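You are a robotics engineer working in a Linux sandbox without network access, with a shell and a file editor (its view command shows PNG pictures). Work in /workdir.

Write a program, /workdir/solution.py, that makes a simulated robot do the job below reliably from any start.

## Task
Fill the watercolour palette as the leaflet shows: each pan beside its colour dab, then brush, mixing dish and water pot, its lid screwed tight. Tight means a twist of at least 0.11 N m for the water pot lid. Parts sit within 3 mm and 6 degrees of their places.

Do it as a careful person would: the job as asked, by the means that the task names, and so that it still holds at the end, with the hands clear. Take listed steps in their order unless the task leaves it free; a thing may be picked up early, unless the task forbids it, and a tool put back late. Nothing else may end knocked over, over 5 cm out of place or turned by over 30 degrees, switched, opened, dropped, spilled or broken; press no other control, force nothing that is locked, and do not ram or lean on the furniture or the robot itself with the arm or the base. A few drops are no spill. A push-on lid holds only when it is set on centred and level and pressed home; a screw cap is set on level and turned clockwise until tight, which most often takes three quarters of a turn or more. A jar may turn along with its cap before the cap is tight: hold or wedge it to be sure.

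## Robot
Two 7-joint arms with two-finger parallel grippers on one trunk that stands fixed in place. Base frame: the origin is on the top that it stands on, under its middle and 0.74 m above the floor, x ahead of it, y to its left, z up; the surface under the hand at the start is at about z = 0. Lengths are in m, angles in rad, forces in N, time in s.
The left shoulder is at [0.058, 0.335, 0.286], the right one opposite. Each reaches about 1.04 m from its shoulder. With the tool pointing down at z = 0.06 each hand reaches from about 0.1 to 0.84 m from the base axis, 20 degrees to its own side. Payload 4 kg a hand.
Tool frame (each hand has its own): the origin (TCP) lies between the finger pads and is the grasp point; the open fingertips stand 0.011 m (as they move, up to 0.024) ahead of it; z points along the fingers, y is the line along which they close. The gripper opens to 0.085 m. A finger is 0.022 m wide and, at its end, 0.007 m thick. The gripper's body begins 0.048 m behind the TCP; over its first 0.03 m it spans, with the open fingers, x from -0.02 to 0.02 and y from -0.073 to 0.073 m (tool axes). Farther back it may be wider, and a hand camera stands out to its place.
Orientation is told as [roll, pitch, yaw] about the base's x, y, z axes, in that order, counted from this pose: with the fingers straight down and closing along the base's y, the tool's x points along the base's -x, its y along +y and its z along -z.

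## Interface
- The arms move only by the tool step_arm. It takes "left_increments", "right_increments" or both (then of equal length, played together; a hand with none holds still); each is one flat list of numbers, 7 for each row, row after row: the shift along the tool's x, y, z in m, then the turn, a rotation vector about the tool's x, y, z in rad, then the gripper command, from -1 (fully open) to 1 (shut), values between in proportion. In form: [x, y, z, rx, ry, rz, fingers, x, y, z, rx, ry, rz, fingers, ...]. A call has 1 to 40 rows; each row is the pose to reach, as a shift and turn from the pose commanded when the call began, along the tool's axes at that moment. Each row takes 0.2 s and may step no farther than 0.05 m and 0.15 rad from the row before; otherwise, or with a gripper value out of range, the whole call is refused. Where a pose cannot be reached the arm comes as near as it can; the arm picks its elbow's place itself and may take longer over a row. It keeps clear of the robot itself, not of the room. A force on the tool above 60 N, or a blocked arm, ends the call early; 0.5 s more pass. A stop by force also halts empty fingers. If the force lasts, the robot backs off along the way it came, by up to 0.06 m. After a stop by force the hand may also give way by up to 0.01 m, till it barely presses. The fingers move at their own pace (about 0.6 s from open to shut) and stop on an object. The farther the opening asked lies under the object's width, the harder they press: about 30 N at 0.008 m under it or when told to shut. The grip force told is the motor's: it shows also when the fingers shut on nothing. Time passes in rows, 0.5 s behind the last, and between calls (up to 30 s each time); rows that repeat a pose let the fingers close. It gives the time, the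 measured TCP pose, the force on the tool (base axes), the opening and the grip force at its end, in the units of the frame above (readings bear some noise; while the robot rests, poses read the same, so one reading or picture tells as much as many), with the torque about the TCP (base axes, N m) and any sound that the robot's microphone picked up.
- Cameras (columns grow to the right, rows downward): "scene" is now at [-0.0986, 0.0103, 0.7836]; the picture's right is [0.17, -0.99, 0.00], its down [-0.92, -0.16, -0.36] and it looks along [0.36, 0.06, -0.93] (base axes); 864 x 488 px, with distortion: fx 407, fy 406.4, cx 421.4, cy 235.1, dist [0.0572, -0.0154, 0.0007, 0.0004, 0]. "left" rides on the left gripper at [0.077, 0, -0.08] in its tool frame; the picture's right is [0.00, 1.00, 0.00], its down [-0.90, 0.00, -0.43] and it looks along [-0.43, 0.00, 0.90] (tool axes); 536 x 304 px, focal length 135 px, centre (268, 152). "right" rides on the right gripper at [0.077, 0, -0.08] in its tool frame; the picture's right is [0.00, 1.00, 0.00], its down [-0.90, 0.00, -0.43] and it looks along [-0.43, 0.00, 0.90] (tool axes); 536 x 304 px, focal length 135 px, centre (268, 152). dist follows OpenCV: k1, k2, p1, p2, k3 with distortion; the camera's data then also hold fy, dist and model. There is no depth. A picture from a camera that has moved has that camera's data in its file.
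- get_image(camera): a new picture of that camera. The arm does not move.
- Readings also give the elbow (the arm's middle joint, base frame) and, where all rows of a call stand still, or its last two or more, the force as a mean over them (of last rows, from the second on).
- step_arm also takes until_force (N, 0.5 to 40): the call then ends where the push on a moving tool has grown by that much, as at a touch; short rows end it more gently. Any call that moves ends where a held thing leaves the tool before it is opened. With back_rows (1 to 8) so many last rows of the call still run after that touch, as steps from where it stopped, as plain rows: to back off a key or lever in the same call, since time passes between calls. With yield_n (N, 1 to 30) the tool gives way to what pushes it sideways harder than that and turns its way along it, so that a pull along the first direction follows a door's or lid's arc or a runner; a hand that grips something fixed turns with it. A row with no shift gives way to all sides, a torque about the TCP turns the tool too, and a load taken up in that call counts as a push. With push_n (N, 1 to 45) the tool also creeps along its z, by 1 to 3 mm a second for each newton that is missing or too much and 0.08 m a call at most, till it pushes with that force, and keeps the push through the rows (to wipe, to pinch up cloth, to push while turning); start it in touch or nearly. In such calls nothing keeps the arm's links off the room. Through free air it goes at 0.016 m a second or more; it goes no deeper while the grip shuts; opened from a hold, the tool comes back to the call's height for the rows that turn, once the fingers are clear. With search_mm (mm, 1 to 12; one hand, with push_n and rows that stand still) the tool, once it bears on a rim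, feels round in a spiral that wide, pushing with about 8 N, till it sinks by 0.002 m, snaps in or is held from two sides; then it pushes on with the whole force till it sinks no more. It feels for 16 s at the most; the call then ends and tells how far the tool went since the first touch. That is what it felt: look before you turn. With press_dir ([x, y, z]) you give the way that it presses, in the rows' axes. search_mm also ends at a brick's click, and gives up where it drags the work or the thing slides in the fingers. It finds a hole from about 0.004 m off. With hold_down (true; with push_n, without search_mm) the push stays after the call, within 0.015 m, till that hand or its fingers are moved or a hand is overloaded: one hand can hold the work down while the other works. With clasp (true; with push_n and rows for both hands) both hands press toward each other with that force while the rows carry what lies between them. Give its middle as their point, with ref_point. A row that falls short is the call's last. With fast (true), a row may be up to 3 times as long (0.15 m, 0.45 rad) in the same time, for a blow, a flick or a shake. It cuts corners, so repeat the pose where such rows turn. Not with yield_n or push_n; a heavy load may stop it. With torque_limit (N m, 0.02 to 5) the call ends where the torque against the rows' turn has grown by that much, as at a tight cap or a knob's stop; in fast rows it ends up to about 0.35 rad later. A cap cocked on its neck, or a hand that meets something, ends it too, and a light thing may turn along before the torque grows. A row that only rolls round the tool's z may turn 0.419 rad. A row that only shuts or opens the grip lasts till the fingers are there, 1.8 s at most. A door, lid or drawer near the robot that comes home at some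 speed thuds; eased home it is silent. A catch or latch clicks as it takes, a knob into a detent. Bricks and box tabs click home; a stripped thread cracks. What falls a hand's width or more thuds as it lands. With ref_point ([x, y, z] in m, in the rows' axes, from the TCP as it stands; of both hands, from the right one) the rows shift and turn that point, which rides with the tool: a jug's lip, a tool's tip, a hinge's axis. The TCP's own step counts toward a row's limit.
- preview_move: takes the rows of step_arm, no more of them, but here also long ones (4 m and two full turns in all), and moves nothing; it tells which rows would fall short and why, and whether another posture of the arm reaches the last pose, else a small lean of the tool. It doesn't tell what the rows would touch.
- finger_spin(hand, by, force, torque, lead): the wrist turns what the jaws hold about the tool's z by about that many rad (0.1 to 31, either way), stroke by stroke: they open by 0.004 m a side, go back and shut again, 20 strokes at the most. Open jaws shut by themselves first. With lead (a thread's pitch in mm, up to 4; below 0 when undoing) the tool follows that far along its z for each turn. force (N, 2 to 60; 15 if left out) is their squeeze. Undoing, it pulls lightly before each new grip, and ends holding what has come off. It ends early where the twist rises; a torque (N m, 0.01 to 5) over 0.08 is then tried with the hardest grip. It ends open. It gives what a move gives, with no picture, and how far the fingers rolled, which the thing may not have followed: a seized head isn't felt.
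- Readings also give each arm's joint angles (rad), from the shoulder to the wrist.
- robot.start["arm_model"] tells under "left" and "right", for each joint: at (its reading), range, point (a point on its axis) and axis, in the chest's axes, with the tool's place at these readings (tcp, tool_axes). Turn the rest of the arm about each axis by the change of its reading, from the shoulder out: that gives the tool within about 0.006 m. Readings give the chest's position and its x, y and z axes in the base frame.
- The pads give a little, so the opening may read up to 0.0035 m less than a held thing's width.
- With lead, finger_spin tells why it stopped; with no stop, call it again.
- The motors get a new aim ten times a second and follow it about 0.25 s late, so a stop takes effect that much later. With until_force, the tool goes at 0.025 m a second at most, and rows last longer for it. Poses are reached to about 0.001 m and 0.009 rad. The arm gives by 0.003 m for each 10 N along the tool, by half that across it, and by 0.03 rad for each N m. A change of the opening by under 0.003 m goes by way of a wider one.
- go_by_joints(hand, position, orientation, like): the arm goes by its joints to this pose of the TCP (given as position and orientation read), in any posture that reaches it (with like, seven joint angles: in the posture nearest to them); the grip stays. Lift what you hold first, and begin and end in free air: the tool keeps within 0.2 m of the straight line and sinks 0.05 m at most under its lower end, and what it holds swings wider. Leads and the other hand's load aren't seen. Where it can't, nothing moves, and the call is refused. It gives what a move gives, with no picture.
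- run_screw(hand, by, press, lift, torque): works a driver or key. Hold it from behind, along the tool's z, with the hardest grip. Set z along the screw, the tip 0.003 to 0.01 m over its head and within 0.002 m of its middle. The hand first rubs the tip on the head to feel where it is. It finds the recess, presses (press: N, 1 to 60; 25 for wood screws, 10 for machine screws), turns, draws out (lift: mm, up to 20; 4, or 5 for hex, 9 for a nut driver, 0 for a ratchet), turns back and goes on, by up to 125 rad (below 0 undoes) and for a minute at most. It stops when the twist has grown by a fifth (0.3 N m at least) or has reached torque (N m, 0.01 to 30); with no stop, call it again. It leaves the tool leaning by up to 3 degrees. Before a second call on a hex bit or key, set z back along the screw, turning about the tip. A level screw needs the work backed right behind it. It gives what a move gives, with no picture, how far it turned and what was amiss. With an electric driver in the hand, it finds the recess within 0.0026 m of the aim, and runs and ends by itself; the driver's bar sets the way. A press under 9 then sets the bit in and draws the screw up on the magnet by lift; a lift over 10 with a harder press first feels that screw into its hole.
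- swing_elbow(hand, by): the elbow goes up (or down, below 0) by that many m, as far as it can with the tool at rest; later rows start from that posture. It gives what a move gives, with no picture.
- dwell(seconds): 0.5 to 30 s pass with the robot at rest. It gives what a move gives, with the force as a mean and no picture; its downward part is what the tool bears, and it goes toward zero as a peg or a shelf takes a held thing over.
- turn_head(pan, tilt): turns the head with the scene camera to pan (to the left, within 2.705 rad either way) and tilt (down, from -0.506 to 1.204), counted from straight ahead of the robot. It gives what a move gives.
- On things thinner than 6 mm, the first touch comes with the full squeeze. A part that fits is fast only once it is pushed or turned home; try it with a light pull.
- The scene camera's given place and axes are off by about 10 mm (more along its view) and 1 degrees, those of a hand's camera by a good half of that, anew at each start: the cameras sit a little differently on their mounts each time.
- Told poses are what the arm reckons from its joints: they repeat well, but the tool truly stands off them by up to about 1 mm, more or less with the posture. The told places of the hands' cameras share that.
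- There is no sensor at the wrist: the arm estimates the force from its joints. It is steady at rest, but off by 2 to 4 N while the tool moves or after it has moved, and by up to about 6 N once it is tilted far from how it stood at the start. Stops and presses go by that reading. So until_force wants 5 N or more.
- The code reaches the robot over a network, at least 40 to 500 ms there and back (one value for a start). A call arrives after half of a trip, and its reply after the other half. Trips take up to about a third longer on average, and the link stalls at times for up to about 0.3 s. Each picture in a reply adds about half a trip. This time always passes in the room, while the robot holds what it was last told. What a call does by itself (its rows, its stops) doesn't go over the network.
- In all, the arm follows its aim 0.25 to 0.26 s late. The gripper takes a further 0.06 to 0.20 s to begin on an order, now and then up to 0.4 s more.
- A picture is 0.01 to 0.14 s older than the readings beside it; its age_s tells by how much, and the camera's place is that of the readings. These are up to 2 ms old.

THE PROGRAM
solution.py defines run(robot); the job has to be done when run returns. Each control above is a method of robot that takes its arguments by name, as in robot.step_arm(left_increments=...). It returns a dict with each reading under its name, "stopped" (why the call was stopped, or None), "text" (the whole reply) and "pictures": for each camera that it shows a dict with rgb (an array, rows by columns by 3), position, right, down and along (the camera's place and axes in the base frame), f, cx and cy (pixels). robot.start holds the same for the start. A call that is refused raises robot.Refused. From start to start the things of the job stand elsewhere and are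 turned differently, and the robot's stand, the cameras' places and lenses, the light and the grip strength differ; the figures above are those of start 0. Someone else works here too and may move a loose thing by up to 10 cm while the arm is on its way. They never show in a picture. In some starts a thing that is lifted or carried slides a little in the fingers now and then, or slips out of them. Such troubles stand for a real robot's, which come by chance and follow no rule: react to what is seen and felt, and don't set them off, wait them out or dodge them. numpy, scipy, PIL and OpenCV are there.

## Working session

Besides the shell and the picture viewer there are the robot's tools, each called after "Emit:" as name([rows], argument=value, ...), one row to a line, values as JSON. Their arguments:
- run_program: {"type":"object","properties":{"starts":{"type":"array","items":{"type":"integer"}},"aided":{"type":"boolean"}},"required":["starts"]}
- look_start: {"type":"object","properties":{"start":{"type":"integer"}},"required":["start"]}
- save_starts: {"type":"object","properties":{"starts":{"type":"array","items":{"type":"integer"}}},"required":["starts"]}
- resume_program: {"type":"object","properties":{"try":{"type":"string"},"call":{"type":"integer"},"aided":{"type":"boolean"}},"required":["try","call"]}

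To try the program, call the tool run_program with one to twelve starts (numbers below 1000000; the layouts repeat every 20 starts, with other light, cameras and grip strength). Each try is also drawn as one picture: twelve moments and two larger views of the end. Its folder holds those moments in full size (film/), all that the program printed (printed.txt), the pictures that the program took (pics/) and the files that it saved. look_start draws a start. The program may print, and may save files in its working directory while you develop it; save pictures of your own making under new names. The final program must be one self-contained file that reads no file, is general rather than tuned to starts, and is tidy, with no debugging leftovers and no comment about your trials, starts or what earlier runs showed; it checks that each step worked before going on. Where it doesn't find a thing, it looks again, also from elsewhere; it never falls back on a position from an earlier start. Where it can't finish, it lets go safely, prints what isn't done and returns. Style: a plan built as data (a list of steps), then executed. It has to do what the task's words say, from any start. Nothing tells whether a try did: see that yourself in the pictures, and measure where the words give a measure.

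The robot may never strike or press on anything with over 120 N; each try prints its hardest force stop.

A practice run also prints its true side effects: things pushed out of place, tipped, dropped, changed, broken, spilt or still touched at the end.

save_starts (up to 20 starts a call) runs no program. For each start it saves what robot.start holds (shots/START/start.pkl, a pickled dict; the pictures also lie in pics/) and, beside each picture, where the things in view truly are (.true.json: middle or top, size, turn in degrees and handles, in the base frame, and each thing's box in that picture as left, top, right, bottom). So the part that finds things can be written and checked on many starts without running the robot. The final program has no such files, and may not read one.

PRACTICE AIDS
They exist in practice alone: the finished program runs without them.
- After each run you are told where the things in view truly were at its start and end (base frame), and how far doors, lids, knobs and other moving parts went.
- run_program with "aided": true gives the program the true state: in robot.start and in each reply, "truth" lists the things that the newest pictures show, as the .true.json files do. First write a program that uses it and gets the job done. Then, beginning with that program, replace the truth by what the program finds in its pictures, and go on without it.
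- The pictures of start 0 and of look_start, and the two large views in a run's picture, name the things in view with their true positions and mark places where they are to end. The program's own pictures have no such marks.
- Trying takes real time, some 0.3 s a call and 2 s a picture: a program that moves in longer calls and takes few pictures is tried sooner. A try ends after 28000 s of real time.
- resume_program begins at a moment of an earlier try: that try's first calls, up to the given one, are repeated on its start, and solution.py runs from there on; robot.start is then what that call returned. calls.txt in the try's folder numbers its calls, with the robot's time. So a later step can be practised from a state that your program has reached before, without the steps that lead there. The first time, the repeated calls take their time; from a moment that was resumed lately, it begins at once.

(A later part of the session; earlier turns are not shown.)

```bash
cd /workdir && cat dev/p4*.py
```

```text
# ---------------------------------------------------------------- finding parts

COMPASS = ring(1, 0, 24)[:, :2]
WORKSPACE = np.array([(-0.05, -0.75), (0.75, 0.75)])
REDNESS = (1, -2, 1)


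@dataclass(eq=False)
class Blob:
    middle: np.ndarray
    extent: np.ndarray
    colour: np.ndarray
    flaw: float


@dataclass(eq=False)
class Guess:
    """A possible pose of a part; the lower the cost, the likelier it is."""
    name: str
    pose: np.ndarray
    cost: float


def centred(extent):
    """Middle of a convex shape, from its extents along COMPASS, and the extents about that middle."""
    middle = extent @ COMPASS * 2 / len(COMPASS)
    return middle, extent - middle @ COMPASS.T


def find_blobs(view):
    """Compact patches in the workspace that stand out in brightness or in hue."""
    if view.blobs is not None:
        return view.blobs
    colour = (view.rgb / view.camera.white).astype(np.float32)
    soft = cv2.GaussianBlur(colour, (0, 0), 0.5)
    red, green, blue = np.moveaxis(soft / (soft.sum(-1, keepdims=True) + 0.25), -1, 0)
    slope = np.sqrt(sum((cv2.Sobel(colour, cv2.CV_32F, *way) ** 2).sum(-1) for way in ((1, 0), (0, 1)))) / 8
    finder = cv2.MSER_create(delta=3, min_area=18, max_area=7000, max_variation=0.7, min_diversity=0.15)
    blobs = {}
    for channel in (210 * np.sqrt(soft.mean(-1)), 100 + 290 * (red - blue),
                    110 + 300 * (red - green), 100 + 360 * (green - blue)):
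        for region, box in zip(*finder.detectRegions(np.clip(channel, 0, 255).astype(np.uint8))):
            hull = cv2.convexHull(region)[:, 0]
            filled = len(region) / (cv2.contourArea(hull) + cv2.arcLength(hull, True) / 2 + 1)
            key = (*(box // 2), round(filled * 6))
            if key in blobs or view.clear[region[:, 1], region[:, 0]].mean() < 0.85:
                continue
            middle, extent = centred((hull @ COMPASS.T).max(0) + 0.4)
            place = view.on_level(middle, 0.015)[0, :2]
            if filled > 0.35 and (place > WORKSPACE[0]).all() and (place < WORKSPACE[1]).all():
                crisp = np.median(slope[hull[:, 1], hull[:, 0]])
                depth = (extent - (region - middle) @ COMPASS.T).min(1)
                core = region[depth >= min(2.0, np.median(depth))]
                blobs[key] = Blob(middle, extent, np.median(colour[core[:, 1], core[:, 0]], 0),
                                  2.5 * max(0, 0.92 - filled) + 0.04 / (crisp + 0.005))
    view.blobs = list(blobs.values())
    return view.blobs


def find_rims(view, bounds):
    """Bright rings of the size of the dish's rim, as blobs."""
    step, margin, height = 0.001, 26, 0.019
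    xs, ys = (np.arange(low - 0.03, high + 0.03, step) for low, high in bounds.T)
    grid = lattice(xs, ys, [height]).reshape(len(xs), len(ys), 3)
    top = pick(view.rgb.mean(-1), view.project(grid)) / np.float32(view.camera.white.mean())

    def shifted(offset):
        i, j = np.round(offset / step).astype(int) + margin
        return top[i:i + len(xs) - 2 * margin, j:j + len(ys) - 2 * margin]

    score = sum(np.clip(shifted(0.0205 * way) - np.maximum(shifted(0.0175 * way) - 0.02, shifted(0.0238 * way)),
                        -0.02, 0.07) for way in COMPASS) / (0.07 * len(COMPASS))
    rims = []
    for _ in range(3):
        _, peak, _, (j, i) = cv2.minMaxLoc(score)
        cv2.circle(score, (j, i), 15, 0, -1)
        centre = grid[i + margin, j + margin]
        if peak > 0.35:
            extent = (view.project(centre + ring(0.022, 0)) @ COMPASS.T).max(0)
            colour = np.median(view.colour_at(view.project(centre + ring(0.0205, 0))), 0)
            rims.append(Blob(*centred(extent), colour, 5 * max(0, 0.8 - peak)))
    return rims


def guess_poses(view, name, ground, near=None, within=0.05):
    """Poses of a part that would explain some blob, the likeliest first; ground(point) is a height."""
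    kind, guesses = KINDS[name], []
    blobs = find_blobs(view)
    if kind is DISH:
        blobs = blobs + find_rims(view, WORKSPACE if near is None else near[:2] + [[-within], [within]])
    if near is not None and blobs:
        places = view.on_level([blob.middle for blob in blobs], near[2])
        blobs = [b for b, place in zip(blobs, places) if np.linalg.norm(place - near) < within]
    for face in kind.faces if blobs else []:
        gaps = tone_gap(np.array([blob.colour for blob in blobs]), view.camera.colours[face.colour or name])
        shapes = face.outlines[0] @ face.turns.transpose(0, 2, 1)
        heights = -(kind.corners @ face.turns[:, 2].T).min(0)
        for blob, gap in zip(blobs, gaps):
            if gap > 0.17:
                continue
            level = ground(view.on_level(blob.middle, 0.02)[0])
            point = view.on_level(blob.middle, level + heights[0] + shapes[0, :, 2].mean())[0]
            scale = (view.project(point + np.eye(3) * 0.001) - view.project(point)) / 0.001
            offsets, extents = centred((shapes @ (scale @ COMPASS.T)).max(1))
            misfit = np.sqrt(((extents - blob.extent) ** 2).mean(1)) / (0.35 + 0.05 * blob.extent.mean())
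            for rest, some in zip(face.rests, np.split(np.arange(len(misfit)), len(face.rests))):
                k = some[misfit[some].argmin()]
                if misfit[k] < 3.5:
                    place = view.on_level(blob.middle - offsets[k], level + heights[k])[0]
                    cost = gap / 0.045 + misfit[k] + blob.flaw + min(1.5, 1.5 * np.linalg.norm(rest))
                    guesses.append(Guess(name, frame(place, face.turns[k]), cost))
    kept = []
    for guess in sorted(guesses, key=lambda g: g.cost):
        if not any(apart(guess.pose, k.pose) < 0.008 and np.allclose(guess.pose[2, :3], k.pose[2, :3]) for k in kept):
            kept.append(guess)
            if len(kept) == 30:
                break
    return kept


def outline_points(view, shape, pose):
    """Points (in the part's frame) along a shape's outline in a view, and their outward normals."""
    pixels = view.project(apply(pose, shape))
    order = cv2.convexHull(pixels.astype(np.float32), returnPoints=False)[:, 0]
    onward = np.roll(order, -1)
    sides = pixels[onward] - pixels[order]
    ends = np.r_[0, np.cumsum(np.linalg.norm(sides, axis=1) + 1e-6)]
    count = int(np.clip(ends[-1] / 1.6, 24, 200))
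    along = np.interp((np.arange(count) + 0.5) * ends[-1] / count, ends, np.arange(len(ends)))
    side, share = along.astype(int), (along % 1)[:, None]
    return shape[order[side]] * (1 - share) + shape[onward[side]] * share, unit(sides[side, ::-1] * (1, -1))


def find_edges(view, name, face, pose, search, shades):
    """Match a part's outline to the edges in a view: points, normals, edge pixels and weights."""
    points, normals = map(np.concatenate, zip(*(outline_points(view, s, pose) for s in face.outlines)))
    pixels = view.project(apply(pose, points))
    step = 0.25
    across = np.arange(-search - 4, search + 4.01, step)
    rays = pixels[:, None] + normals[:, None] * across[:, None]
    colours = view.colour_at(rays)
    colour = view.camera.colours[face.colour or name]
    change = np.roll(colours, -2, 1) - np.roll(colours, 2, 1)
    slope = np.maximum(change @ unit(1.05 - colour), 0) if face.rimmed else np.linalg.norm(change, axis=-1)
    slope[:, :5] = slope[:, -5:] = 0
    unlike = tone(colours)[:, :, None] - tone(np.outer(shades, colour))
    own = 1 / (1 + (unlike ** 2 @ (1, 1, 1, 0.5)).min(-1) / face.tolerance ** 2)
    inside, outside = np.roll(own, 5, 1), np.roll(own, -4, 1)
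    strength = np.sqrt(slope) * inside ** 2 * np.clip(1 + inside - outside, 0.3, 2)
    each = np.arange(len(points))
    shifts = lattice(*[np.arange(-search, search + 0.01, 0.5)] * 2, [0])[:, :2]
    shifts = shifts[np.linalg.norm(shifts, axis=1) <= search]
    columns = np.round((shifts @ normals.T - across[0]) / step).astype(int)
    expected = across[columns[strength[each, columns].sum(1).argmax()]]
    peaks = (slope >= np.roll(slope, 1, 1)) & (slope > np.roll(slope, -1, 1))
    score = strength * peaks * np.exp(-((across - expected[:, None]) / 1.8) ** 2)
    best = np.clip(score.argmax(1), 5, len(across) - 6)
    window = best[:, None] + np.arange(-3, 4)
    crest = np.maximum(slope[each[:, None], window] - 0.5 * slope[each, best, None], 1e-9)
    found = pixels + normals * ((crest * across[window]).sum(1) / crest.sum(1))[:, None]
    weights = np.clip(slope[each, best] / 0.04 - 0.5, 0, 1) * np.clip(inside[each, best] * 4 - 0.6, 0, 1)
    return points, normals, found, weights


def fit_part(views, name, pose, spread, search, held=False):
    """Fit a part's pose to its outline in the views; gives it and the least share that matched.

    spread: how far the pose may be off, as three shifts and three turns in the base's axes,
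    or in the tool's for a part that is held, and so lies in the fingers' shadow.
    """
    face = KINDS[name].face(pose)
    anchor = frame(pose[:3, 3], views[0].tool[:3, :3] if held else np.eye(3))
    if name == "brush":
        anchor, spread = pose, spread * (1, 1, 1, 1, 0, 1)
    local = inverse(anchor) @ pose
    bias, slack = (0.3, 0.25) if face.rimmed else (0, 0.1)
    x = np.zeros(6 + 3 * len(views))

    def posed(x):
        return anchor @ frame(x[:3] * spread[:3], x[3:6] * spread[3:]) @ local

    def misses(x):
        now = posed(x)
        return [((view.project(apply(now, points)) + 0.1 * own[:2] - found) * normals).sum(1) - bias - slack * own[2]
                for view, own, (points, normals, found, _) in zip(views, x[6:].reshape(-1, 3), edges)]

    def errors(x):
        return np.concatenate([m * e[3] * s for m, e, s in zip(misses(x), edges, shown)])

    shades, units = (1, 0.45, 0.2) if held else (1, 0.55), np.eye(len(x))
    for reach, scale in ((search, 2.0), (1, 1.2), (0, 0.7), (0, 0.45)):
        edges = [find_edges(view, name, face, posed(x), reach, shades) for view in views]
        shown = [view.shows(e[2]) | held for view, e in zip(views, edges)]
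        for _ in range(3):
            error = errors(x)
            slopes = np.array([(errors(x + d) - error) / 0.01 for d in units * 0.01])
            weighted = slopes / (1 + (error / max(scale, 1.5 * np.median(abs(error)))) ** 2) * 2
            x = x - np.linalg.solve(weighted @ slopes.T + units, weighted @ error + x)
    matched = [((abs(m) < 0.7) * e[3] * s).sum() / max(s.sum(), 0.7 * len(s))
               for m, e, s in zip(misses(x), edges, shown)]
    pose = align_brush(views, posed(x)) if name == "brush" else posed(x)
    return pose, min(matched) - 0.05 * max(0, abs(x[6:]).max() - 5)


def along_brush(view, pose, ys, aside=0.0, above=0.0):
    """The colours on a line beside or in front of a brush's axis, and where that line shows."""
    toward = unit(apply(inverse(pose), view.pose[:3, 3]) * (1, 0, 1))
    pixels = view.project(apply(pose, lattice([0], ys, [0]) + above * toward + aside * np.cross(toward, (0, 1, 0))))
    return view.colour_at(pixels), view.shows(pixels)


def align_brush(views, pose):
    """A brush's pose, slid along itself onto its red handle and turned with its tip the right way."""
    def handle_shows(view):
        colours, shown = along_brush(view, pose, np.mean(HANDLE) + shifts)
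        return shown * (np.clip(colours @ REDNESS / (colours.sum(1) + 0.05), 0, 0.3) - 0.15)

    def tip_shows(view, pose):
        (left, tip, right), shown = zip(*(along_brush(view, pose, HANDLE[0] - np.linspace(0.006, 0.032, 20), aside)
                                          for aside in (-0.0065, 0, 0.0065)))
        contrast = np.linalg.norm([left - tip, right - tip], axis=2).min(0) / (np.linalg.norm(left + right, axis=1) + 0.1)
        return np.all(shown, 0) @ (np.minimum(contrast, 0.25) - 0.09)

    shifts = np.arange(-100, 101) * 0.001
    covered = np.convolve(sum(map(handle_shows, views)), np.ones(95), "same")
    pose = pose @ frame((0, shifts[np.argmax(covered - abs(shifts))], 0))
    pose = max(pose, pose @ flat(0, sum(HANDLE), 0, np.pi), key=lambda p: sum(tip_shows(view, p) for view in views))
    shifts, found, weights = np.linspace(-0.008, 0.008, 65), [0], [0.01]
    for view in views:
        colours, shown = zip(*(along_brush(view, pose, HANDLE[0] + shifts, aside, 0.0036)
                               for aside in (-0.0015, 0, 0.0015)))
        rise = np.gradient(sum(colours) @ REDNESS)
        found.append(np.average(shifts, weights=np.maximum(rise - 0.3 * rise.max(), 1e-9)))
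        slant = unit(apply(inverse(pose), view.pose[:3, 3]) - (0, HANDLE[0], 0))[1]
        weights.append(np.all(shown) / (0.15 + slant ** 2))
    return pose @ frame((0, np.average(found, weights=weights), 0))


def spread(level, height, tilt, yaw):
    return np.array([level, level, height, tilt, tilt, yaw]) + 1e-6


def facing(view, pose, normal):
    return pose[:3, :3] @ normal @ unit(view.pose[:3, 3] - pose[:3, 3])


def top_colour(view, pan):
    points = apply(pan, lattice(np.linspace(-0.01, 0.01, 7), np.linspace(-0.005, 0.005, 4), [0.0062]))
    return np.median(view.colour_at(view.project(points)), 0)


def paint_in(views, pan):
    """The name of the paint in a pan, judged against its white rim; None if it is no paint."""
    rims = apply(pan, [along_sides(oblong(0.0145 + d, 0.009 + d, 0.0055), 8) for d in np.linspace(-8e-4, 8e-4, 5)])
    gaps = dict.fromkeys([*PAINTS, None], 0)
    for view in views:
        colour = top_colour(view, pan) / (np.percentile(view.colour_at(view.project(rims)).mean(-1).max(0), 65) + 0.01)
        for name in gaps:
            gaps[name] += tone_gap(colour, view.camera.colours.get(name, np.ones(3))) / len(views)
    name = min(gaps, key=gaps.get)
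    return name if gaps[name] < 0.15 else None


def paint_side(views, pan):
    """The pose of a pan that stands on an edge, turned so that its top is where the paint shows."""
    def whiteness(pose):
        view = max(views, key=lambda view: facing(view, pose, UP))
        colour = top_colour(view, pose) + 0.01
        return colour.min() ** 2 / colour.max() if facing(view, pose, UP) > 0.25 else 0.085

    return min(pan, pan @ frame(turn=np.pi * np.array(PAN.face(pan).normal)), key=whiteness)


def mouth_side(views, kind, pose):
    """The pose of a hollow part, turned so that its mouth is at the end that shows a shaded inner wall."""
    radius, height = kind.mouth
    votes = 0.1 * len(views) * pose[2, 2]
    for view in views:
        eye = unit(apply(inverse(pose), view.pose[:3, 3]))
        rim = ring(radius, np.copysign(height, eye[2]))
        arcs = rim[rim[:, :2] @ unit(eye[:2]) < -0.3 * radius] * np.linspace((0.45, 0.45, 1), (1, 1, 1), 8)[:, None]
        light = np.log(view.colour_at(view.project(apply(pose, arcs))).mean(-1) + 0.01)
        if abs(eye[2]) > 0.3:
            votes += np.sign(eye[2] * height) * (min(np.ptp(np.median(light - light[-1], 1)), 0.9) - 0.3)
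    return pose if votes >= 0 else pose @ frame(turn=OVER)


def in_sight(view, name, pose):
    return view.shows(view.project(apply(pose, KINDS[name].face(pose).outlines[0]))).all()


def levelled(pose):
    """The pose turned so that its steepest axis is plumb."""
    steepest = abs(pose[2, :3]).argmax()
    across = np.cross(pose[:3, steepest] * np.sign(pose[2, steepest]), UP)
    turn = frame(turn=unit(across) * np.arcsin(np.linalg.norm(across)))
    return frame(pose[:3, 3], (turn @ pose)[:3, :3])


def casts_shade(views, pan):
    """Whether the upright sides of a tipped pan look darker than its top, as those of a solid thing do."""
    def light(view, normal):
        points = PAN.half * (normal + lattice(*[[-0.6, 0, 0.6]] * 3) * (normal == 0))
        return view.colour_at(view.project(apply(pan, points))).min(-1)

    top, normals = np.array(PAN.face(pan).normal), np.r_[np.eye(3), -np.eye(3)]
    darker = [light(view, normal) < 0.8 * np.median(light(view, top)) for view in views for normal in normals
              if normal @ top == 0 and facing(view, pan, normal) > 0.2]
    return bool(darker) and np.mean(darker) > 0.8


def measure_part(views, known, ground, possible):
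    """A part's pose from close views of where it is thought to be; None if it is not there."""
    name, kind = known.name, KINDS[known.name]

    def guesses():
        yield known
        yield from sorted((g for view in views for g in guess_poses(view, name, ground, known.pose[:3, 3])[:4]),
                          key=lambda g: g.cost)

    best = None
    for guess in guesses():
        pose, matched = fit_part(views, name, guess.pose, spread(0.005, 0.006, 0.15, 0.2), 5)
        if kind.face(pose) is not kind.face(guess.pose):
            continue
        if matched < 0.85 or kind is not PAN:
            pose = mouth_side(views, kind, pose) if kind.mouth else pose
            pose, matched = fit_part(views, name, pose, spread(0.005, 0.006, 0.2, 0.2), 2)
        face = kind.face(pose)
        cost = 1 - matched + 0.15 * (tilt_of(pose) > 1)
        if (matched > (0.75 if kind is PAN and tilt_of(pose) > TIPPED else 0.5)
                and (best is None or cost < best.cost - 0.02) and possible(kind, pose)
                and (face.normal is None or all(facing(view, pose, face.normal) > 0.15 for view in views))
                and (not face.rimmed or paint_in(views, pose))
                and (not face.colour or ground(pose[:3, 3]) < FLOOR or casts_shade(views, pose))):
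            best = Guess(name, pose, cost)
            if cost < 0.15:
                break
    return best


def settle(views, guess, ground):
    """Lay a measured part level, and on the ground, where the views leave room for that."""
    name, kind = guess.name, KINDS[guess.name]
    lean = np.arccos(min(1, abs(guess.pose[2, :3]).max())) * kind.half.max()
    pose, matched = fit_part(views, name, levelled(guess.pose), spread(0.003, 0.003, 0, 0.1), 1)
    sunk = ground(pose[:3, 3]) - kind.bottom(pose)
    if lean > (0.0026 if 1 - matched < guess.cost + 0.06 or abs(sunk) < 0.001 else 0.0016):
        return Guess(name, raised(guess.pose, max(0, -kind.bottom(guess.pose))), guess.cost)
    if -0.003 < sunk < 0.0045:
        pose, _ = fit_part(views, name, raised(pose, sunk), spread(0.003, 0, 0, 0.1), 1)
    return Guess(name, pose, guess.cost)
```

```bash
cd /workdir && cat dev/p5*.py dev/p6*.py
```

```text
# ---------------------------------------------------------------- the surroundings

def best_flat_pose(score, low, high, steps):
    """The (x, y, yaw) between two bounds that scores best, searched from coarse to fine."""
    low, high, steps = map(np.array, (low, high, steps))
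    for _ in range(3):
        xs, ys, yaws = (np.arange(a, b + 1e-9, step) for a, b, step in zip(low, high, steps))
        shifts = lattice(xs, ys, [0])
        scores = np.array([score(lambda points: apply(flat(0, 0, 0, yaw), points) + shifts[:, None])
                           for yaw in yaws])
        k, i = np.unravel_index(scores.argmax(), scores.shape)
        best = np.r_[shifts[i, :2], yaws[k]]
        low, high, steps = best - 1.5 * steps, best + 1.5 * steps, steps / 3
    return flat(best[0], best[1], 0, best[2]), scores.max()


def find_leaflet(view, palette):
    """The leaflet: a leaning sheet with a bright margin round a lot of print."""
    light = np.log(view.rgb.min(-1) + 10)
    print_ = cv2.blur(np.minimum(abs(cv2.Laplacian(cv2.blur(light, (2, 2)), cv2.CV_32F)), 0.3), (7, 7))
    middle = LEAFLET.mean(0)
    margin, beyond = (apply(LEAFLET_LEAN, along_sides(LEAFLET + np.sign(LEAFLET - middle) * d, 10))
                      for d in (-0.005, 0.007))
    sheet = apply(LEAFLET_LEAN, lattice([0], np.linspace(-0.18, 0.18, 7), np.linspace(0.03, 0.27, 5)))

    def score(placed):
        step = pick(light, view.project(placed(margin))) - pick(light, view.project(placed(beyond)))
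        return np.clip(step, -0.2, 0.3).mean(1) + pick(print_, view.project(placed(sheet))).mean(1)

    x, y = palette[:2, 3]
    pose, quality = best_flat_pose(score, (x + 0.07, y - 0.35, -0.4), (x + 0.36, y + 0.35, 0.4), (0.007, 0.01, 0.04))
    return pose if quality > 0.17 else None


def find_boards(view):
    """The poses of the wooden boards."""
    colour = cv2.GaussianBlur(view.rgb, (0, 0), 0.6) / view.camera.white.astype(np.float32)
    warmth = (colour[..., 0] - colour[..., 2]) / (colour[..., 0] + 0.05)
    table = lattice(np.linspace(0.05, 0.45, 30), np.linspace(-0.45, 0.45, 60), [0])
    warmth -= np.percentile(pick(warmth, view.project(table)), 30)
    wood = np.clip((warmth - 0.05) / 0.1, 0, 1) * (warmth < 0.6) * view.clear
    wood = (wood - 0.4 * view.clear).astype(np.float32)
    inner, outer = (np.concatenate([along_sides(BOARD + np.sign(BOARD) * (d, d, 0) * way, 9) for d in (0.003, 0.012)])
                    for way in (-1, 1))
    inner = np.r_[inner, lattice(*[np.linspace(-0.08, 0.08, 5)] * 2, [BOARD_TOP])]
    boards = []

    def score(placed):
        return pick(wood, view.project(placed(inner))).mean(1) - 0.7 * pick(wood, view.project(placed(outer))).mean(1)

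    for _ in range(2):
        pose, quality = best_flat_pose(score, (0.15, -0.6, -0.5), (0.55, 0.6, 0.5), (0.015, 0.015, 0.1))
        if quality > 0.4:
            boards.append(pose)
            cv2.fillConvexPoly(wood, view.project(apply(pose, BOARD)).astype(np.int32), -0.4)
    return boards


def find_clutter(view):
    """Places covered by large, strongly coloured things such as cloths."""
    colour = cv2.blur(view.rgb, (3, 3)) / view.camera.white
    vivid = (colour.min(-1) < 0.42 * colour.max(-1)).astype(np.uint8) * view.clear
    vivid = cv2.morphologyEx(cv2.morphologyEx(vivid, cv2.MORPH_CLOSE, np.ones((3, 3))),
                             cv2.MORPH_OPEN, cv2.getStructuringElement(cv2.MORPH_ELLIPSE, (23, 23)))
    grid = lattice(*(np.arange(low, high, 0.025) for low, high in WORKSPACE.T), [0])
    bodies = grid[:, None] + np.r_[ring(0.02, 0.005, 8), ring(0.012, 0.04, 8)]
    return grid[pick(vivid, view.project(bodies), cv2.INTER_NEAREST).all(1)]


@dataclass
class Solid:
    """A box or an upright cylinder; berth is the room that one would like to leave round it."""
    pose: np.ndarray
    half: tuple
    round: bool = False
    berth: float = 0.0


class Room:
    """A set of solids to keep clear of."""

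    def __init__(self, solids):
        self.into = np.array([inverse(s.pose) for s in solids])
        self.half = np.array([s.half for s in solids])
        self.round = np.array([s.round for s in solids])
        self.berth = np.array([s.berth for s in solids])

    def distances(self, points, which=slice(None)):
        """Distance from each solid to each point, below zero inside."""
        into, half, round_ = self.into[which], self.half[which], self.round[which]
        local = abs(points @ into[:, :3, :3].transpose(0, 2, 1) + into[:, None, :3, 3])
        local[round_, :, 0] = np.hypot(local[round_, :, 0], local[round_, :, 1])
        local[round_, :, 1] = 0
        beyond = local - half[:, None]
        return np.linalg.norm(np.maximum(beyond, 0), axis=-1) + np.minimum(beyond.max(-1), 0)

    def gaps(self, points):
        """Least distance from each solid to a cluster of points; exact where it is small."""
        middle = points.mean(0, keepdims=True)
        gaps = self.distances(middle)[:, 0] - np.linalg.norm(points - middle, axis=1).max()
        close = gaps < 0.03
        gaps[close] = self.distances(points, close).min(1)
        return gaps

    def hand_gaps(self, tool, opening, closing_to=None):
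        """Least distance from each solid to a hand, with an allowance for all but its fingertips."""
        tips, *rest = hand_points(round(opening, 4), round(closing_to or opening, 4))
        return np.min([self.gaps(apply(tool, tips))] + [self.gaps(apply(tool, p)) - 0.004 for p in rest], 0)

    def crowding(self, gaps):
        return np.maximum(1 - gaps / (self.berth + 1e-6), 0).max()

    def hides(self, eye, point, ahead=0.02):
        line = np.linspace(point + unit(eye - point) * ahead, eye + unit(point - eye) * 0.03, 60)
        return self.distances(line).min() < 0


@functools.lru_cache(None)
def hand_points(opening, closing_to):
    """Points on a hand's surface in the tool's frame: fingertips, linkage, camera and wrist."""
    tip, half = fingertip(opening), opening / 2

    def paired(xs, ys, zs):
        return lattice(xs, np.r_[ys, np.negative(ys)], zs)

    across = np.linspace(-0.011, 0.011, 5)
    tips = np.r_[paired(across, [half, half + 0.007], tip - np.array([0, 0.005, 0.011, 0.018])),
                 paired(across, [closing_to / 2 + 0.001, closing_to / 2 + 0.005], [fingertip(closing_to)])]
    links = np.r_[paired([-0.011, 0, 0.011], [half + 0.004, half + 0.012], [tip - 0.026, tip - 0.036]),
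                  paired([-0.018, 0, 0.018], [half + 0.01, half + 0.026], [tip - 0.048]),
                  paired([-0.02, 0.02], [0.01, 0.035, min(half + 0.05, 0.073)], [-0.048, -0.063, -0.078])]
    camera = np.r_[lattice([0.055, 0.075, 0.095], [-0.022, 0, 0.022], [-0.073, -0.11]),
                   lattice([0.085], [-0.05, 0, 0.05], [-0.15, -0.19])]
    wrist = np.concatenate([ring(0.045, z, 10) for z in np.arange(-0.085, -0.36, -0.035)])
    return tips, links, camera, wrist


def rod(start, end, radius):
    axis = unit(end - start)
    side = unit(np.cross(axis, (0.8, 0.6, 0.01)))
    pose = frame((start + end) / 2, np.c_[side, np.cross(axis, side), axis])
    return Solid(pose, (radius, radius, np.linalg.norm(end - start) / 2 + radius / 2), True, 0.02)


def palette_solids(palette):
    def block(x, y, half_x, half_y, top, **more):
        return Solid(palette @ flat(x, y, 0), (half_x, half_y, top), **more)

    return [block(0, -0.037, 0.069, 0.114, FLOOR + 0.001),
            *(block(x, 0, 0.018, 0.071, FLOOR + 0.0043) for x in (-ROW, ROW)),
            *(block(0, y, 0.007, 0.004, FLOOR + 0.0145, berth=0.004) for y in (0.026, -0.0325)),
            block(ROW, SEATS_Y, 0.0225, 0.0225, FLOOR + 0.011),
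            block(-ROW, SEATS_Y, 0.0265, 0.0265, FLOOR + 0.0058, round=True)]


def board_solids(board):
    return [Solid(board, (0.122, 0.127, BOARD_TOP + 0.001)),
            *(Solid(board @ flat(0, y, 0), (0.122, 0.0045, 0.0104)) for y in (-0.123, 0.123))]


def leaflet_solids(leaflet):
    """The sheet, and the stand and wall behind it."""
    return [Solid(leaflet @ LEAFLET_LEAN @ frame((0.02, 0, 0.15)), (0.025, 0.216, 0.155), berth=0.02),
            Solid(leaflet @ frame((0.16, 0, 0)), (0.04, 0.21, 0.2), berth=0.02),
            Solid(leaflet @ frame((0.36, 0, 0)), (0.1, 1.0, 1.0), berth=0.03)]


def part_solids(name, pose):
    if name == "pot":
        return [Solid(pose @ frame((0, 0, -0.003)), (0.018, 0.018, 0.015), berth=0.006),
                Solid(pose, (0.014, 0.014, 0.018), True)]
    return [Solid(pose, KINDS[name].half, KINDS[name].round, 0.006)]


# ---------------------------------------------------------------- the arms

DOWN = frame(turn=np.diag([-1.0, 1.0, -1.0]))
UPPER_ARM, FOREARM, HAND = 0.4208, 0.3143, 0.3095
FULL_OPENING = 0.085
TOUCH = 6.5
TRAVEL_HEIGHT = 0.08
HOME_POSTURE = [-1.07, 0.1, 0.0, 1.89, 0.0, 1.16, 1.6]


class Setback(Exception):
    """An attempt did not go as planned."""


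class Arm:
    def __init__(self, robot, name, side):
        self.robot, self.name, self.side = robot, name, side
        self.shoulder = np.array([0.06, 0.33 * side, 0.286])
        self.home = flat(0.22, 0.62 * side, 0.27, np.radians(150) * side) @ DOWN
        self.camera = Camera()
        self.opening = FULL_OPENING
        self.spoilt = []
        self.read(robot.start)
        self.aim = self.pose

    def read(self, reply):
        turn = Rotation.from_euler("xyz", reply[self.name + "_orientation"]).as_matrix()
        self.pose = frame(reply[self.name + "_position"], turn) @ DOWN
        self.gap = reply[self.name + "_finger_gap"]
        self.elbow = np.array(reply[self.name + "_elbow"])
        self.joints = np.array(reply[self.name + "_joint angles"])

    def solids(self, whole):
        """The arm's column, and if asked its moving links too."""
        chain = [self.shoulder * (1, 1, 0), self.shoulder]
        if whole:
            chain += [self.elbow, *apply(self.pose, [(0, 0, -HAND), (0.02, 0, -0.01)])]
        return [rod(a, b, radius) for a, b, radius in zip(chain, chain[1:], (0.05, 0.065, 0.06, 0.08))]

    def to_wrist(self, pose):
        return pose[:3, 3] - HAND * pose[:3, 2] - self.shoulder

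    def bearing(self, pose):
        x, y, _ = self.to_wrist(pose)
        return np.arctan2(y, x)

    def twist(self, pose):
        """The hand's turn from the middle of the last joint's range."""
        return wrap(yaw_of(pose @ DOWN) - self.bearing(pose) - np.pi)

    def present_twist(self):
        by_joint = -self.side * (self.joints[4] + self.joints[6])
        return by_joint + wrap(self.twist(self.aim) - by_joint)

    def strain(self, pose):
        """How awkward a tool pose is for this arm; infinite where it is out of reach."""
        wrist = self.to_wrist(pose)
        reach, twist, bearing = np.linalg.norm(wrist), abs(self.twist(pose)), self.side * self.bearing(pose)
        if not (0.256 < np.hypot(*wrist[:2]) and reach < 0.715 and twist < 2.45 and -1.5 < bearing < 2.1):
            return np.inf
        if np.hypot(*(wrist + (0, 2 * self.shoulder[1], 0))[:2]) < 0.19:
            return np.inf
        slope = np.arcsin(wrist[2] / reach) - np.arccos(
            (reach ** 2 + FOREARM ** 2 - UPPER_ARM ** 2) / (2 * reach * FOREARM))
        outward, upward = unit(wrist[:2]) @ pose[:2, 2], pose[2, 2]
        bend = outward * np.sin(slope) - upward * np.cos(slope)
        if bend < 0 or outward * np.cos(slope) + upward * np.sin(slope) < np.cos(1.9):
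            return np.inf
        failures = sum(steps_between(pose, other, 0.035) < 1.5 for other in self.spoilt)
        return 10 * max(0, 0.3 - reach, reach - 0.62) + 0.6 * max(0, twist - 1.6) + 3 * max(0, 0.25 - bend) + failures

    def effort(self, start, goal):
        """A measure of the way between two poses."""
        return (np.linalg.norm(goal[:3, 3] - start[:3, 3]) + 0.2 * abs(self.twist(goal) - self.twist(start))
                + 0.2 * np.linalg.norm(goal[:3, 2] - start[:3, 2]))

    def swing(self, start, goal, stride):
        """Poses from start to goal that keep the wrist off the shoulder and off its stop."""
        ends = []
        for pose, twist in ((start, self.present_twist()), (goal, self.twist(goal))):
            lean = turn_of(flat(0, 0, 0, -self.bearing(pose)) @ pose @ DOWN @ flat(0, 0, 0, -twist - np.pi))
            ends.append(np.r_[self.bearing(pose), np.hypot(*self.to_wrist(pose)[:2]), pose[2, 3], twist, lean])
        sweep = min(abs(ends[1][0] - ends[0][0]), 3) + 1e-6
        poses = []
        for share in np.linspace(0, 1, 160)[1:]:
            bearing, radius, z, twist, *lean = ends[0] + share * (ends[1] - ends[0])
            chord = np.sin(sweep) / (np.sin(sweep * (1 - share)) / ends[0][1] + np.sin(sweep * share) / ends[1][1])
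            easy = 0.31 + 0.25 * np.linalg.norm(lean) + 0.6 * max(0, z - 0.17)
            wrist = flat(*self.shoulder, bearing) @ frame((max(chord, min(radius, easy)), 0, 0), lean)
            pose = wrist @ flat(0, 0, -HAND, twist + np.pi) @ DOWN
            poses.append(raised(pose, z - pose[2, 3]))
        lengths = np.cumsum([steps_between(a, b, stride) for a, b in zip([start] + poses, poses)])
        marks = np.linspace(0, lengths[-1], int(lengths[-1] * 1.15) + 2)[1:-1]
        return [poses[i] for i in np.searchsorted(lengths, marks)] + [goal]

    def rows(self, poses, stride):
        rows, last = [], self.aim
        for pose in poses:
            count = max(1, int(np.ceil(steps_between(last, pose, stride))))
            for share in np.arange(1, count + 1) / count:
                step = inverse(self.aim) @ blend(last, pose, share)
                rows.append([*step[:3, 3], *turn_of(step), 1 - 2 * self.opening / FULL_OPENING])
            last = pose
        return rows

    def follow(self, poses, stride=0.045, **options):
        """Move through the poses; gives why the move was stopped, or None."""
        poses = list(poses)
        while poses:
            count = min(len(poses), 18)
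            while count > 1 and len(self.rows(poses[:count], stride)) > 20:
                count -= 1
            batch, poses = poses[:count], poses[count:]
            numbers = [float(x) for row in self.rows(batch, stride) for x in row]
            reply = self.robot.step_arm(**{self.name + "_increments": numbers}, **options)
            self.read(reply)
            if reply["stopped"] or steps_between(self.pose, batch[-1], 0.008) > 0.5:
                self.aim = self.pose
                return reply["stopped"] or "the hand fell short"
            self.aim = blend(batch[-1], self.pose, 0.3)
        return None

    def move(self, *poses, stride=0.045):
        stopped = self.follow(poses, stride)
        if stopped:
            raise Setback(stopped)

    def feel(self, pose):
        """Move gently toward a pose; tells whether a touch, felt twice, stopped the hand short of it."""
        return all(self.follow([pose], until_force=TOUCH) and steps_between(self.pose, pose, short) > 1
                   for short in (0.004, 0.002))

    def set_opening(self, opening):
        self.opening = float(np.clip(opening, 0, FULL_OPENING))
        self.follow([self.aim] * 3)

    def travel(self, goal, room, opening=None, load=None):
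        """Go up, across and down to a pose, as low as is clear; load: points of a held part."""
        stride = 0.04 if load is None else 0.03
        routes = []
        for height in TRAVEL_HEIGHT + np.array([0, 0.012, 0.025, 0.04, 0.07, 0.1, 0.15, 0.19]):
            start, end = (raised(pose, max(0, height - pose[2, 3])) for pose in (self.aim, goal))
            route = [start, *self.swing(start, end, stride)]
            gap = min(min(room.hand_gaps(pose, max(self.gap, opening or 0)).min(),
                          1 if load is None else room.gaps(apply(pose, load)).min()) for pose in route)
            routes.append((gap - 0.05 * height, route))
            if gap >= 0.012:
                break
        _, route = max(routes, key=lambda route: route[0])
        try:
            if opening is not None:
                if route[0][2, 3] > self.aim[2, 3] + 0.015:
                    self.move(route[0], stride=stride)
                self.opening = opening
            self.move(*route, goal, goal)
        except Setback:
            self.spoilt.append(goal)
            raise

    def tangled(self):
        """Whether the shoulder or the wrist has turned over."""
        return self.joints[1] < 0 or abs(self.joints[4]) > 1.6 or self.joints[5] < -0.6

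    def change_posture(self, pose):
        """Go by the joints to a pose, in a posture like that at home; tells whether there was a way."""
        angles = Rotation.from_matrix((pose @ DOWN)[:3, :3]).as_euler("xyz")
        try:
            self.read(self.robot.go_by_joints(hand=self.name, position=pose[:3, 3].tolist(),
                                              orientation=angles.tolist(), like=HOME_POSTURE))
        except self.robot.Refused:
            return False
        self.aim = self.pose
        return True

    def untangle(self):
        """At home, take the posture that leaves all joints room; a wrist turns over only when straight."""
        if (self.tangled() or abs(self.joints - HOME_POSTURE).max() > 1.2) and not self.change_posture(self.home):
            wrist = apply(self.aim, (0, 0, -HAND))
            self.move(frame(wrist, 0.9 * unit(np.cross(wrist - self.shoulder, UP))) @ frame(-wrist) @ self.aim)
            self.change_posture(self.aim)
            self.move(self.home)

    def look(self):
        picture = self.robot.get_image(camera=self.name)["pictures"][self.name]
        return View(picture, self.camera, self.pose, self.gap)

    def spin(self, by, **options):
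        """Turn what lies between the fingers; gives how far they rolled and why they stopped."""
        reply = self.robot.finger_spin(hand=self.name, by=by, **options)
        self.read(reply)
        self.aim, self.opening = self.pose, min(self.gap, FULL_OPENING)
        return abs(reply["fingers rolled"]), reply["stopped"] or ""


def steps_between(a, b, stride):
    """How many rows it takes from one pose to another."""
    turn = np.arccos(np.clip((np.sum(a[:3, :3] * b[:3, :3]) - 1) / 2, -1, 1))
    return max(np.linalg.norm(b[:3, 3] - a[:3, 3]) / stride, turn / 0.135)
```

```bash
cd /workdir && cat dev/t34.py dev/t_h2.py dev/t_set.py dev/x_flip.py dev/dbg.py dev/build.sh dev/odd.sh
```

```text
from rs import *
import time
r=Run('011_start34')
k=r.rec(197,'measure','ochre')
j=r.bench(k); j.placed=set(list(PAINTS)[:8])
vs=[r.view(c) for c in k['calls']]
j.loose['ochre']=g=Guess('ochre',k['pose'],3); j.revise(vs,g)
for i in range(4):
    t=time.time(); tr=j.plan('ochre'); p=tr.place.tool@inverse(tr.grip.tool)
    print(tr.arm.name,fmt(tr.pick.tool@DOWN),fmt(tr.place.tool@DOWN),fmt(p),tr.final,'%.1f %.1fs'%(tr.cost,time.time()-t)); j.loose['ochre']=Guess('ochre',p,0)
    a=tr.arm; a.aim=tr.pick.tool; a.joints[6]=-a.side*a.twist(a.aim); a.joints[4]=0
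    w=a.swing(tr.pick.tool,tr.place.tool,.03); print(np.array([steps_between(x,y,.03) for x,y in zip([tr.pick.tool]+w,w)]), np.array([a.strain(x) for x in w]))
    if tr.final: break
from rs import *
import pickle,sys
np.set_printoptions(precision=2)
for n in ('lid','dish'):
  kind=KINDS[n]; P={}; radius,height=kind.mouth
  for run in ('014','013')+(('015',) if n=='dish' else ()):
    for k in pickle.load(open('/tmp/set_%s_%s.pkl'%(run,n),'rb')):
        t=k['truth']
        if not t: continue
        p=k['result'][0] if k['result'] else k['pose']
        if np.linalg.norm(p[:3,3]-t['centre'])>.002: continue
        edge=45<t['tilt']<135
        if (edge and p[:3,2]@k['pose'][:3,2]<0) or (not edge and (tilt_of(p)>1.5)!=(t['tilt']>90)): p=p@frame(turn=OVER)
        for v in k['views']:
            v.rgb=v.rgb.astype(np.float32)
            eye=unit(apply(inverse(p),v.pose[:3,3]))
            ang=np.arctan2(-eye[1],-eye[0])+np.linspace(-1.5,1.5,20); row=[]
            for top in (1,.93):
                arcs=np.c_[radius*np.cos(ang),radius*np.sin(ang),np.full(20,np.copysign(height,eye[2]))]*np.linspace((.45,.45,1),(top,top,1),8)[:,None]
                L=np.log(v.colour_at(v.project(apply(p,arcs))).mean(-1)+.01)
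                row+=[np.ptp(np.median(L-L[-1],1)),np.median(np.ptp(L.reshape(8,5,4).mean(2),axis=0))]
            P.setdefault(('open' if eye[2]*height>0 else 'shut','edge' if edge else 'flat'),[]).append(row+[abs(eye[2])])
            v.rgb=None
  print(n)
  for key,a in P.items():
      a=np.array(a)
      if key[1]=='edge': print(' ',key,*a)
      else: print(' ',key,len(a),*np.percentile(a,[0,5,50,95,100],0))
from rs import *
import pickle,sys
S=pickle.load(open('/tmp/set_%s_%s.pkl'%(sys.argv[1],sys.argv[2]),'rb'))
last=None
for k in S:
    t=k['truth']
    if not t: continue
    p=flat(*t['centre'],np.radians(t['yaw']+90))
    for v in k['views']: v.rgb=v.rgb.astype(np.float32)
    j=Job.__new__(Job); j.palette=k['palette']; j.boards=k['boards']; j.fixtures=[]
    cov=[v.shows(v.project(apply(p,KINDS[k['name']].corners))).mean() for v in k['views']]
    if k['run']!=last: print(); print(k['run'][-2:],end=' '); last=k['run']
    g=measure_part(k['views'],Guess(k['name'],levelled(k['pose']),0),j.ground,j.possible)
    k['views']=None
    if g:
        e=inverse(p)@g.pose
        print('%d:%s%s%s%s'%(k['at'],(e[:3,3]*1000).round(1),' FLIP' if e[1,1]<0 and k['name']=='brush' else '',(' T%.0f/%.0f'%(np.degrees(tilt_of(e)),t['tilt']) if tilt_of(e)>.1 or t['tilt']>15 else '')+(' c%.2f'%g.cost if g.cost>.3 else ''),'' if min(cov)>.99 else '*'),end=' ')
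    else: print('%d:NONE%s'%(k['at'],'' if min(cov)>.99 else '*'),end=' ')

def _tip(self, name, times):
    """practice: turn a part by quarter turns, with views after each"""
    kind = KINDS[name]
    if name not in self.loose: self.search(name)
    self.use(self.nearest_arm(self.loose[name].pose[:3, 3])); self.measure(name, first=True)
    for rest in ((0, np.pi / 2, 0), (0, np.pi, 0))[:int(times)]:
        pose = self.loose[name].pose
        rooms = {arm: self.room(arm, name) for arm in self.arms}
        for spot in self.free_spots(name, pose[:3, 3], self.arm)[:5]:
            tr = plan_transfer(rooms, grips_of(kind), kind.equals(pose), resting(kind, spot, frame(turn=rest)), False)
            if tr: break
        _p('TIP', name, tr and (tr.arm.name, _fmt(tr.pick.tool @ DOWN), _fmt(tr.place.tool @ DOWN)))
        self.grasp(name, tr); self.arm.move(drawn_back(self.arm.aim, 0.025), stride=0.02); self.set_down(tr.place)
        keep = self.loose[name]; keep.pose = levelled(keep.pose)
        for _ in range(2):
            with contextlib.suppress(Setback): self.measure(name, first=True)
            self.loose[name] = keep
        _p('TIPPED', name, _fmt(keep.pose), _vs(name, keep.pose))
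    self.refuted.clear(); self.staged.clear()
Job.tip = _tip
PLAN = [("survey",), ("tip", "lid", "2"), ("tip", "dish", "2"), ("tip", "pot", "1"), ("overview",)]
ATTEMPTS = 2


# ---- debugging recorder
import pickle as _pk, time as _tm, traceback as _tb
np.set_printoptions(precision=1, suppress=True, linewidth=200)
class _Rec:
    def __init__(s, r):
        s.r = r; s.start = r.start; s.Refused = r.Refused; s.n = 0; s.t = 0; s.truth = []; s.live = not type(r).__name__.startswith('Fake')
        if s.live: s.f = open('shots.pkl', 'wb'); s.dump('start', {}, r.start)
    def dump(s, n, k, o):
        if not s.live: return
        if isinstance(o, dict):
            o = dict(o); o['pictures'] = {c: {**p, 'rgb': int(np.asarray(p['rgb']).astype(np.int64).sum())} for c, p in (o.get('pictures') or {}).items()}
        _pk.dump((n, k, o), s.f); s.f.flush()
    def __getattr__(s, n):
        def call(**k):
            if s.t > 2000: raise RuntimeError('too long')
            try: o = getattr(s.r, n)(**k)
            except s.Refused as e: s.dump(n, k, str(e)); print('   REFUSED', n, e); raise
            s.n += 1; s.dump(n, k, o); s.t = o.get('t', s.t)
            if n == 'get_image' and o.get('truth'): s.truth = o['truth']['things'] if isinstance(o['truth'], dict) else o['truth']
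            snd = [l for l in o['text'].split('\n') if 'sound' in l or 'heard' in l]
            if (o.get('stopped') and 'as was asked' not in o['stopped']) or snd: _p('STOP', o.get('stopped'), snd)
            if n == 'finger_spin': _p('spin', o['fingers rolled'], o[k['hand'] + '_position'])
            for h in ('left', 'right'):
                if h + '_increments' in k and abs(o[h + '_joint angles'][2]) > 1.7: _p('POSTURE', h, o[h + '_joint angles'])
            return o
        return call
def _p(*a): print('  [%d %.0fs]' % (_R.n, _R.t), *a)
def _fmt(p): return '%s y%.0f t%.1f' % (p[:3, 3] * 1000, np.degrees(yaw_of(p)), np.degrees(tilt_of(p)))
def _vs(name, p):
    key = {'brush': 'pocket brush', 'pot': 'square water pot', 'dish': 'mixing dish', 'lid': 'water pot lid'}.get(name, 'paint pan')
    c = [t for t in _R.truth if t['name'] == key]
    if not c: return ''
    t = min(c, key=lambda t: np.linalg.norm(t['centre'] - p[:3, 3]))
    return '| err %s y%.0f true t%s' % ((p[:3, 3] - t['centre']) * 1000, (np.degrees(yaw_of(p)) - t['yaw'] + 45) % 90 - 45, t['tilt'])
def _after(owner, fn, hook):
    f = owner[fn] if isinstance(owner, dict) else getattr(owner, fn)
    def g(*a, **k):
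        t = _tm.process_time(); r = f(*a, **k); hook(r, _tm.process_time() - t, *a); return r
    owner.__setitem__(fn, g) if isinstance(owner, dict) else setattr(owner, fn, g)
_vi = View.__init__
def _vinit(s, *a, **k): _vi(s, *a, **k); s.call = _R.n
View.__init__ = _vinit
def _keep(what, views, name, pose, r):
    _R.dump('#' + what, dict(calls=[v.call for v in views], name=name, pose=pose, result=r, palette=_J.palette, boards=_J.boards, cam=dict(vars(views[0].camera))), None)
_after(globals(), 'measure_part', lambda r, t, v, k, *g: (_keep('measure', v, k.name, k.pose, r and (r.pose, r.cost)), _p('measure', k.name, ('%s c%.2f %s %s' % (_fmt(r.pose), r.cost, KINDS[k.name].face(r.pose).colour or '', _vs(k.name, r.pose))) if r else 'NONE at ' + _fmt(k.pose) + _vs(k.name, k.pose))))
_after(globals(), 'measure_load', lambda r, t, v, l: (_keep('load', [v], l.name, l.pose, r), _p('load', l.name, 'NONE' if r is None else _vs(l.name, v.tool @ r))))
_after(globals(), 'fit_camera', lambda r, t, c, *a: _p('camera', c.mount[:3, 3] * 1000, turn_of(c.mount) * 1000, c.white, 'palette', _fmt(r), [len(d) for _, d in a[0]], 'misfit %.2f' % max(np.median(abs(dab_errors(v, d, r))) for v, d in a[0])))
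_after(Job, 'plan', lambda r, t, j, n: _p('plan %s %s w%.0f lean%.0f/%.0f play%.0f c%.1f/%.1f %s %.1fs' % (n, r.arm.name, r.grip.width * 1000, np.degrees(tilt_of(r.pick.tool @ DOWN)), np.degrees(tilt_of(r.place.tool @ DOWN)), (r.pick.opening - r.grip.width) * 1000, r.grip.cost, r.cost, '' if r.final else 'STAGE', t)))
_SEEN = []
def _stock(r, t, j, v, lim, *a):
    new = [(n, g) for n, g in j.loose.items() if g not in _SEEN and g.cost > .6]; _SEEN.extend(g for n, g in new); _keep('stock', [v], None, None, None)
    _p('stock', lim, ' '.join('%s(%.0f,%.0f)%.1f' % (n, *g.pose[:2, 3] * 1000, g.cost) for n, g in new), 'MISSING', *[n for n in KINDS if n not in j.poses()])
_after(Job, 'take_stock', _stock)
_after(Job, 'lower', lambda r, t, j, tool, *a: _p('lower', r, (j.arm.pose - tool)[:3, 3] * 1000, 'palette', _fmt(j.palette)))
_after(Job, '__init__', lambda r, t, j, *a: globals().__setitem__('_J', j))
ATTEMPTS = 10
_after(globals(), 'fit_part', lambda r, t, v, n, p, s, *a: s[1] == 0.0004 and _p('held', n, (inverse(v[0].tool) @ (r[0] - p))[:3, 3] * 1000, np.degrees(turn_of(inverse(v[0].tool) @ r[0] @ inverse(p) @ v[0].tool)), 'm%.2f' % r[1], 'prior', _vs(n, p)))
_run = run
def run(robot):
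    global _R
    _R = _Rec(robot); t = _tm.time(); c = _tm.process_time()
    try: _run(_R)
    except Exception:
        if not _R.live: raise
        print(_tb.format_exc())
    if _R.live: _R.f.close()
    print((' ' * 128 + '\n') * 24 + 'calls', _R.n, 'sim', _R.t, 'real %.0f cpu %.0f' % (_tm.time() - t, _tm.process_time() - c))
#!/bin/sh
cd /workdir/dev; cat p[0-9]*.py > sol.py; cp sol.py ../solution.py
[ "$1" = dbg ] && cat dbg.py >> ../solution.py
python3 -m py_compile ../solution.py; wc -l ../solution.py
#!/bin/sh
for d in /workdir/runs/$1_*; do echo "== $(basename $d)"; grep -E "^[a-zA-Z]|STOP|NONE|REFUSED|POSTURE|lower False|spin|File|Error" $d/printed.txt | sed 's/; the commanded pose is now the measured one//; s/it is not where it was thought to be/gone/' | cut -c1-${2:-130} | uniq -c | sed 's/^ *1 //' | head -${3:-14}; done
```

```bash
cd /workdir/dev && ./build.sh dbg && timeout 500 python3 t_h2.py 2>&1 | cut -c1-700
```

```text
2006 ../solution.py
lid
  ('shut', 'flat') 86 [0.01 0.04 0.01 0.03 0.55] [0.04 0.06 0.03 0.04 0.71] [0.09 0.1  0.08 0.09 0.89] [0.17 0.18 0.15 0.17 0.95] [0.19 0.24 0.16 0.24 0.98]
  ('shut', 'edge') [0.32 0.27 0.13 0.11 0.5 ] [0.25 0.24 0.09 0.13 0.49] [0.1  0.17 0.05 0.1  0.62] [0.06 0.12 0.04 0.09 0.62] [0.06 0.14 0.06 0.14 0.63] [0.09 0.17 0.12 0.14 0.63]
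  ('open', 'edge') [1.71 1.62 0.99 1.17 0.56] [1.67 1.57 1.08 1.18 0.57] [0.9  1.19 0.63 0.77 0.55] [0.86 0.9  0.69 0.77 0.55] [0.7  0.71 0.48 0.54 0.42] [0.6  0.98 0.63 0.59 0.43]
  ('open', 'flat') 12 [1.16 1.19 1.23 1.15 0.9 ] [1.19 1.29 1.26 1.26 0.91] [1.52 1.67 1.53 1.71 0.93] [2.67 2.73 2.46 2.61 0.95] [2.8  2.82 2.73 2.78 0.95]
dish
  ('open', 'flat') 90 [0.33 0.34 0.25 0.24 0.67] [0.52 0.54 0.4  0.41 0.78] [0.75 0.78 0.6  0.64 0.89] [1.13 1.16 0.99 1.03 0.93] [1.43 1.42 1.17 1.2  0.93]
  ('open', 'edge') [0.08 0.12 0.09 0.09 0.67] [0.11 0.16 0.05 0.09 0.57] [0.68 0.57 0.49 0.46 0.51] [0.74 0.58 0.43 0.5  0.5 ] [0.13 0.28 0.05 0.19 0.4 ] [0.12 0.34 0.12 0.18 0.44]
  ('shut', 'edge') [0.18 0.28 0.09 0.17 0.56] [0.2  0.32 0.09 0.17 0.56] [0.11 0.13 0.08 0.13 0.67] [0.09 0.11 0.07 0.1  0.67] [0.25 0.26 0.18 0.16 0.7 ] [0.17 0.25 0.08 0.11 0.66]
  ('shut', 'flat') 14 [0.01 0.01 0.01 0.01 0.89] [0.01 0.01 0.01 0.01 0.89] [0.08 0.12 0.05 0.05 0.92] [0.23 0.25 0.2  0.19 0.95] [0.26 0.29 0.22 0.23 0.95]
```

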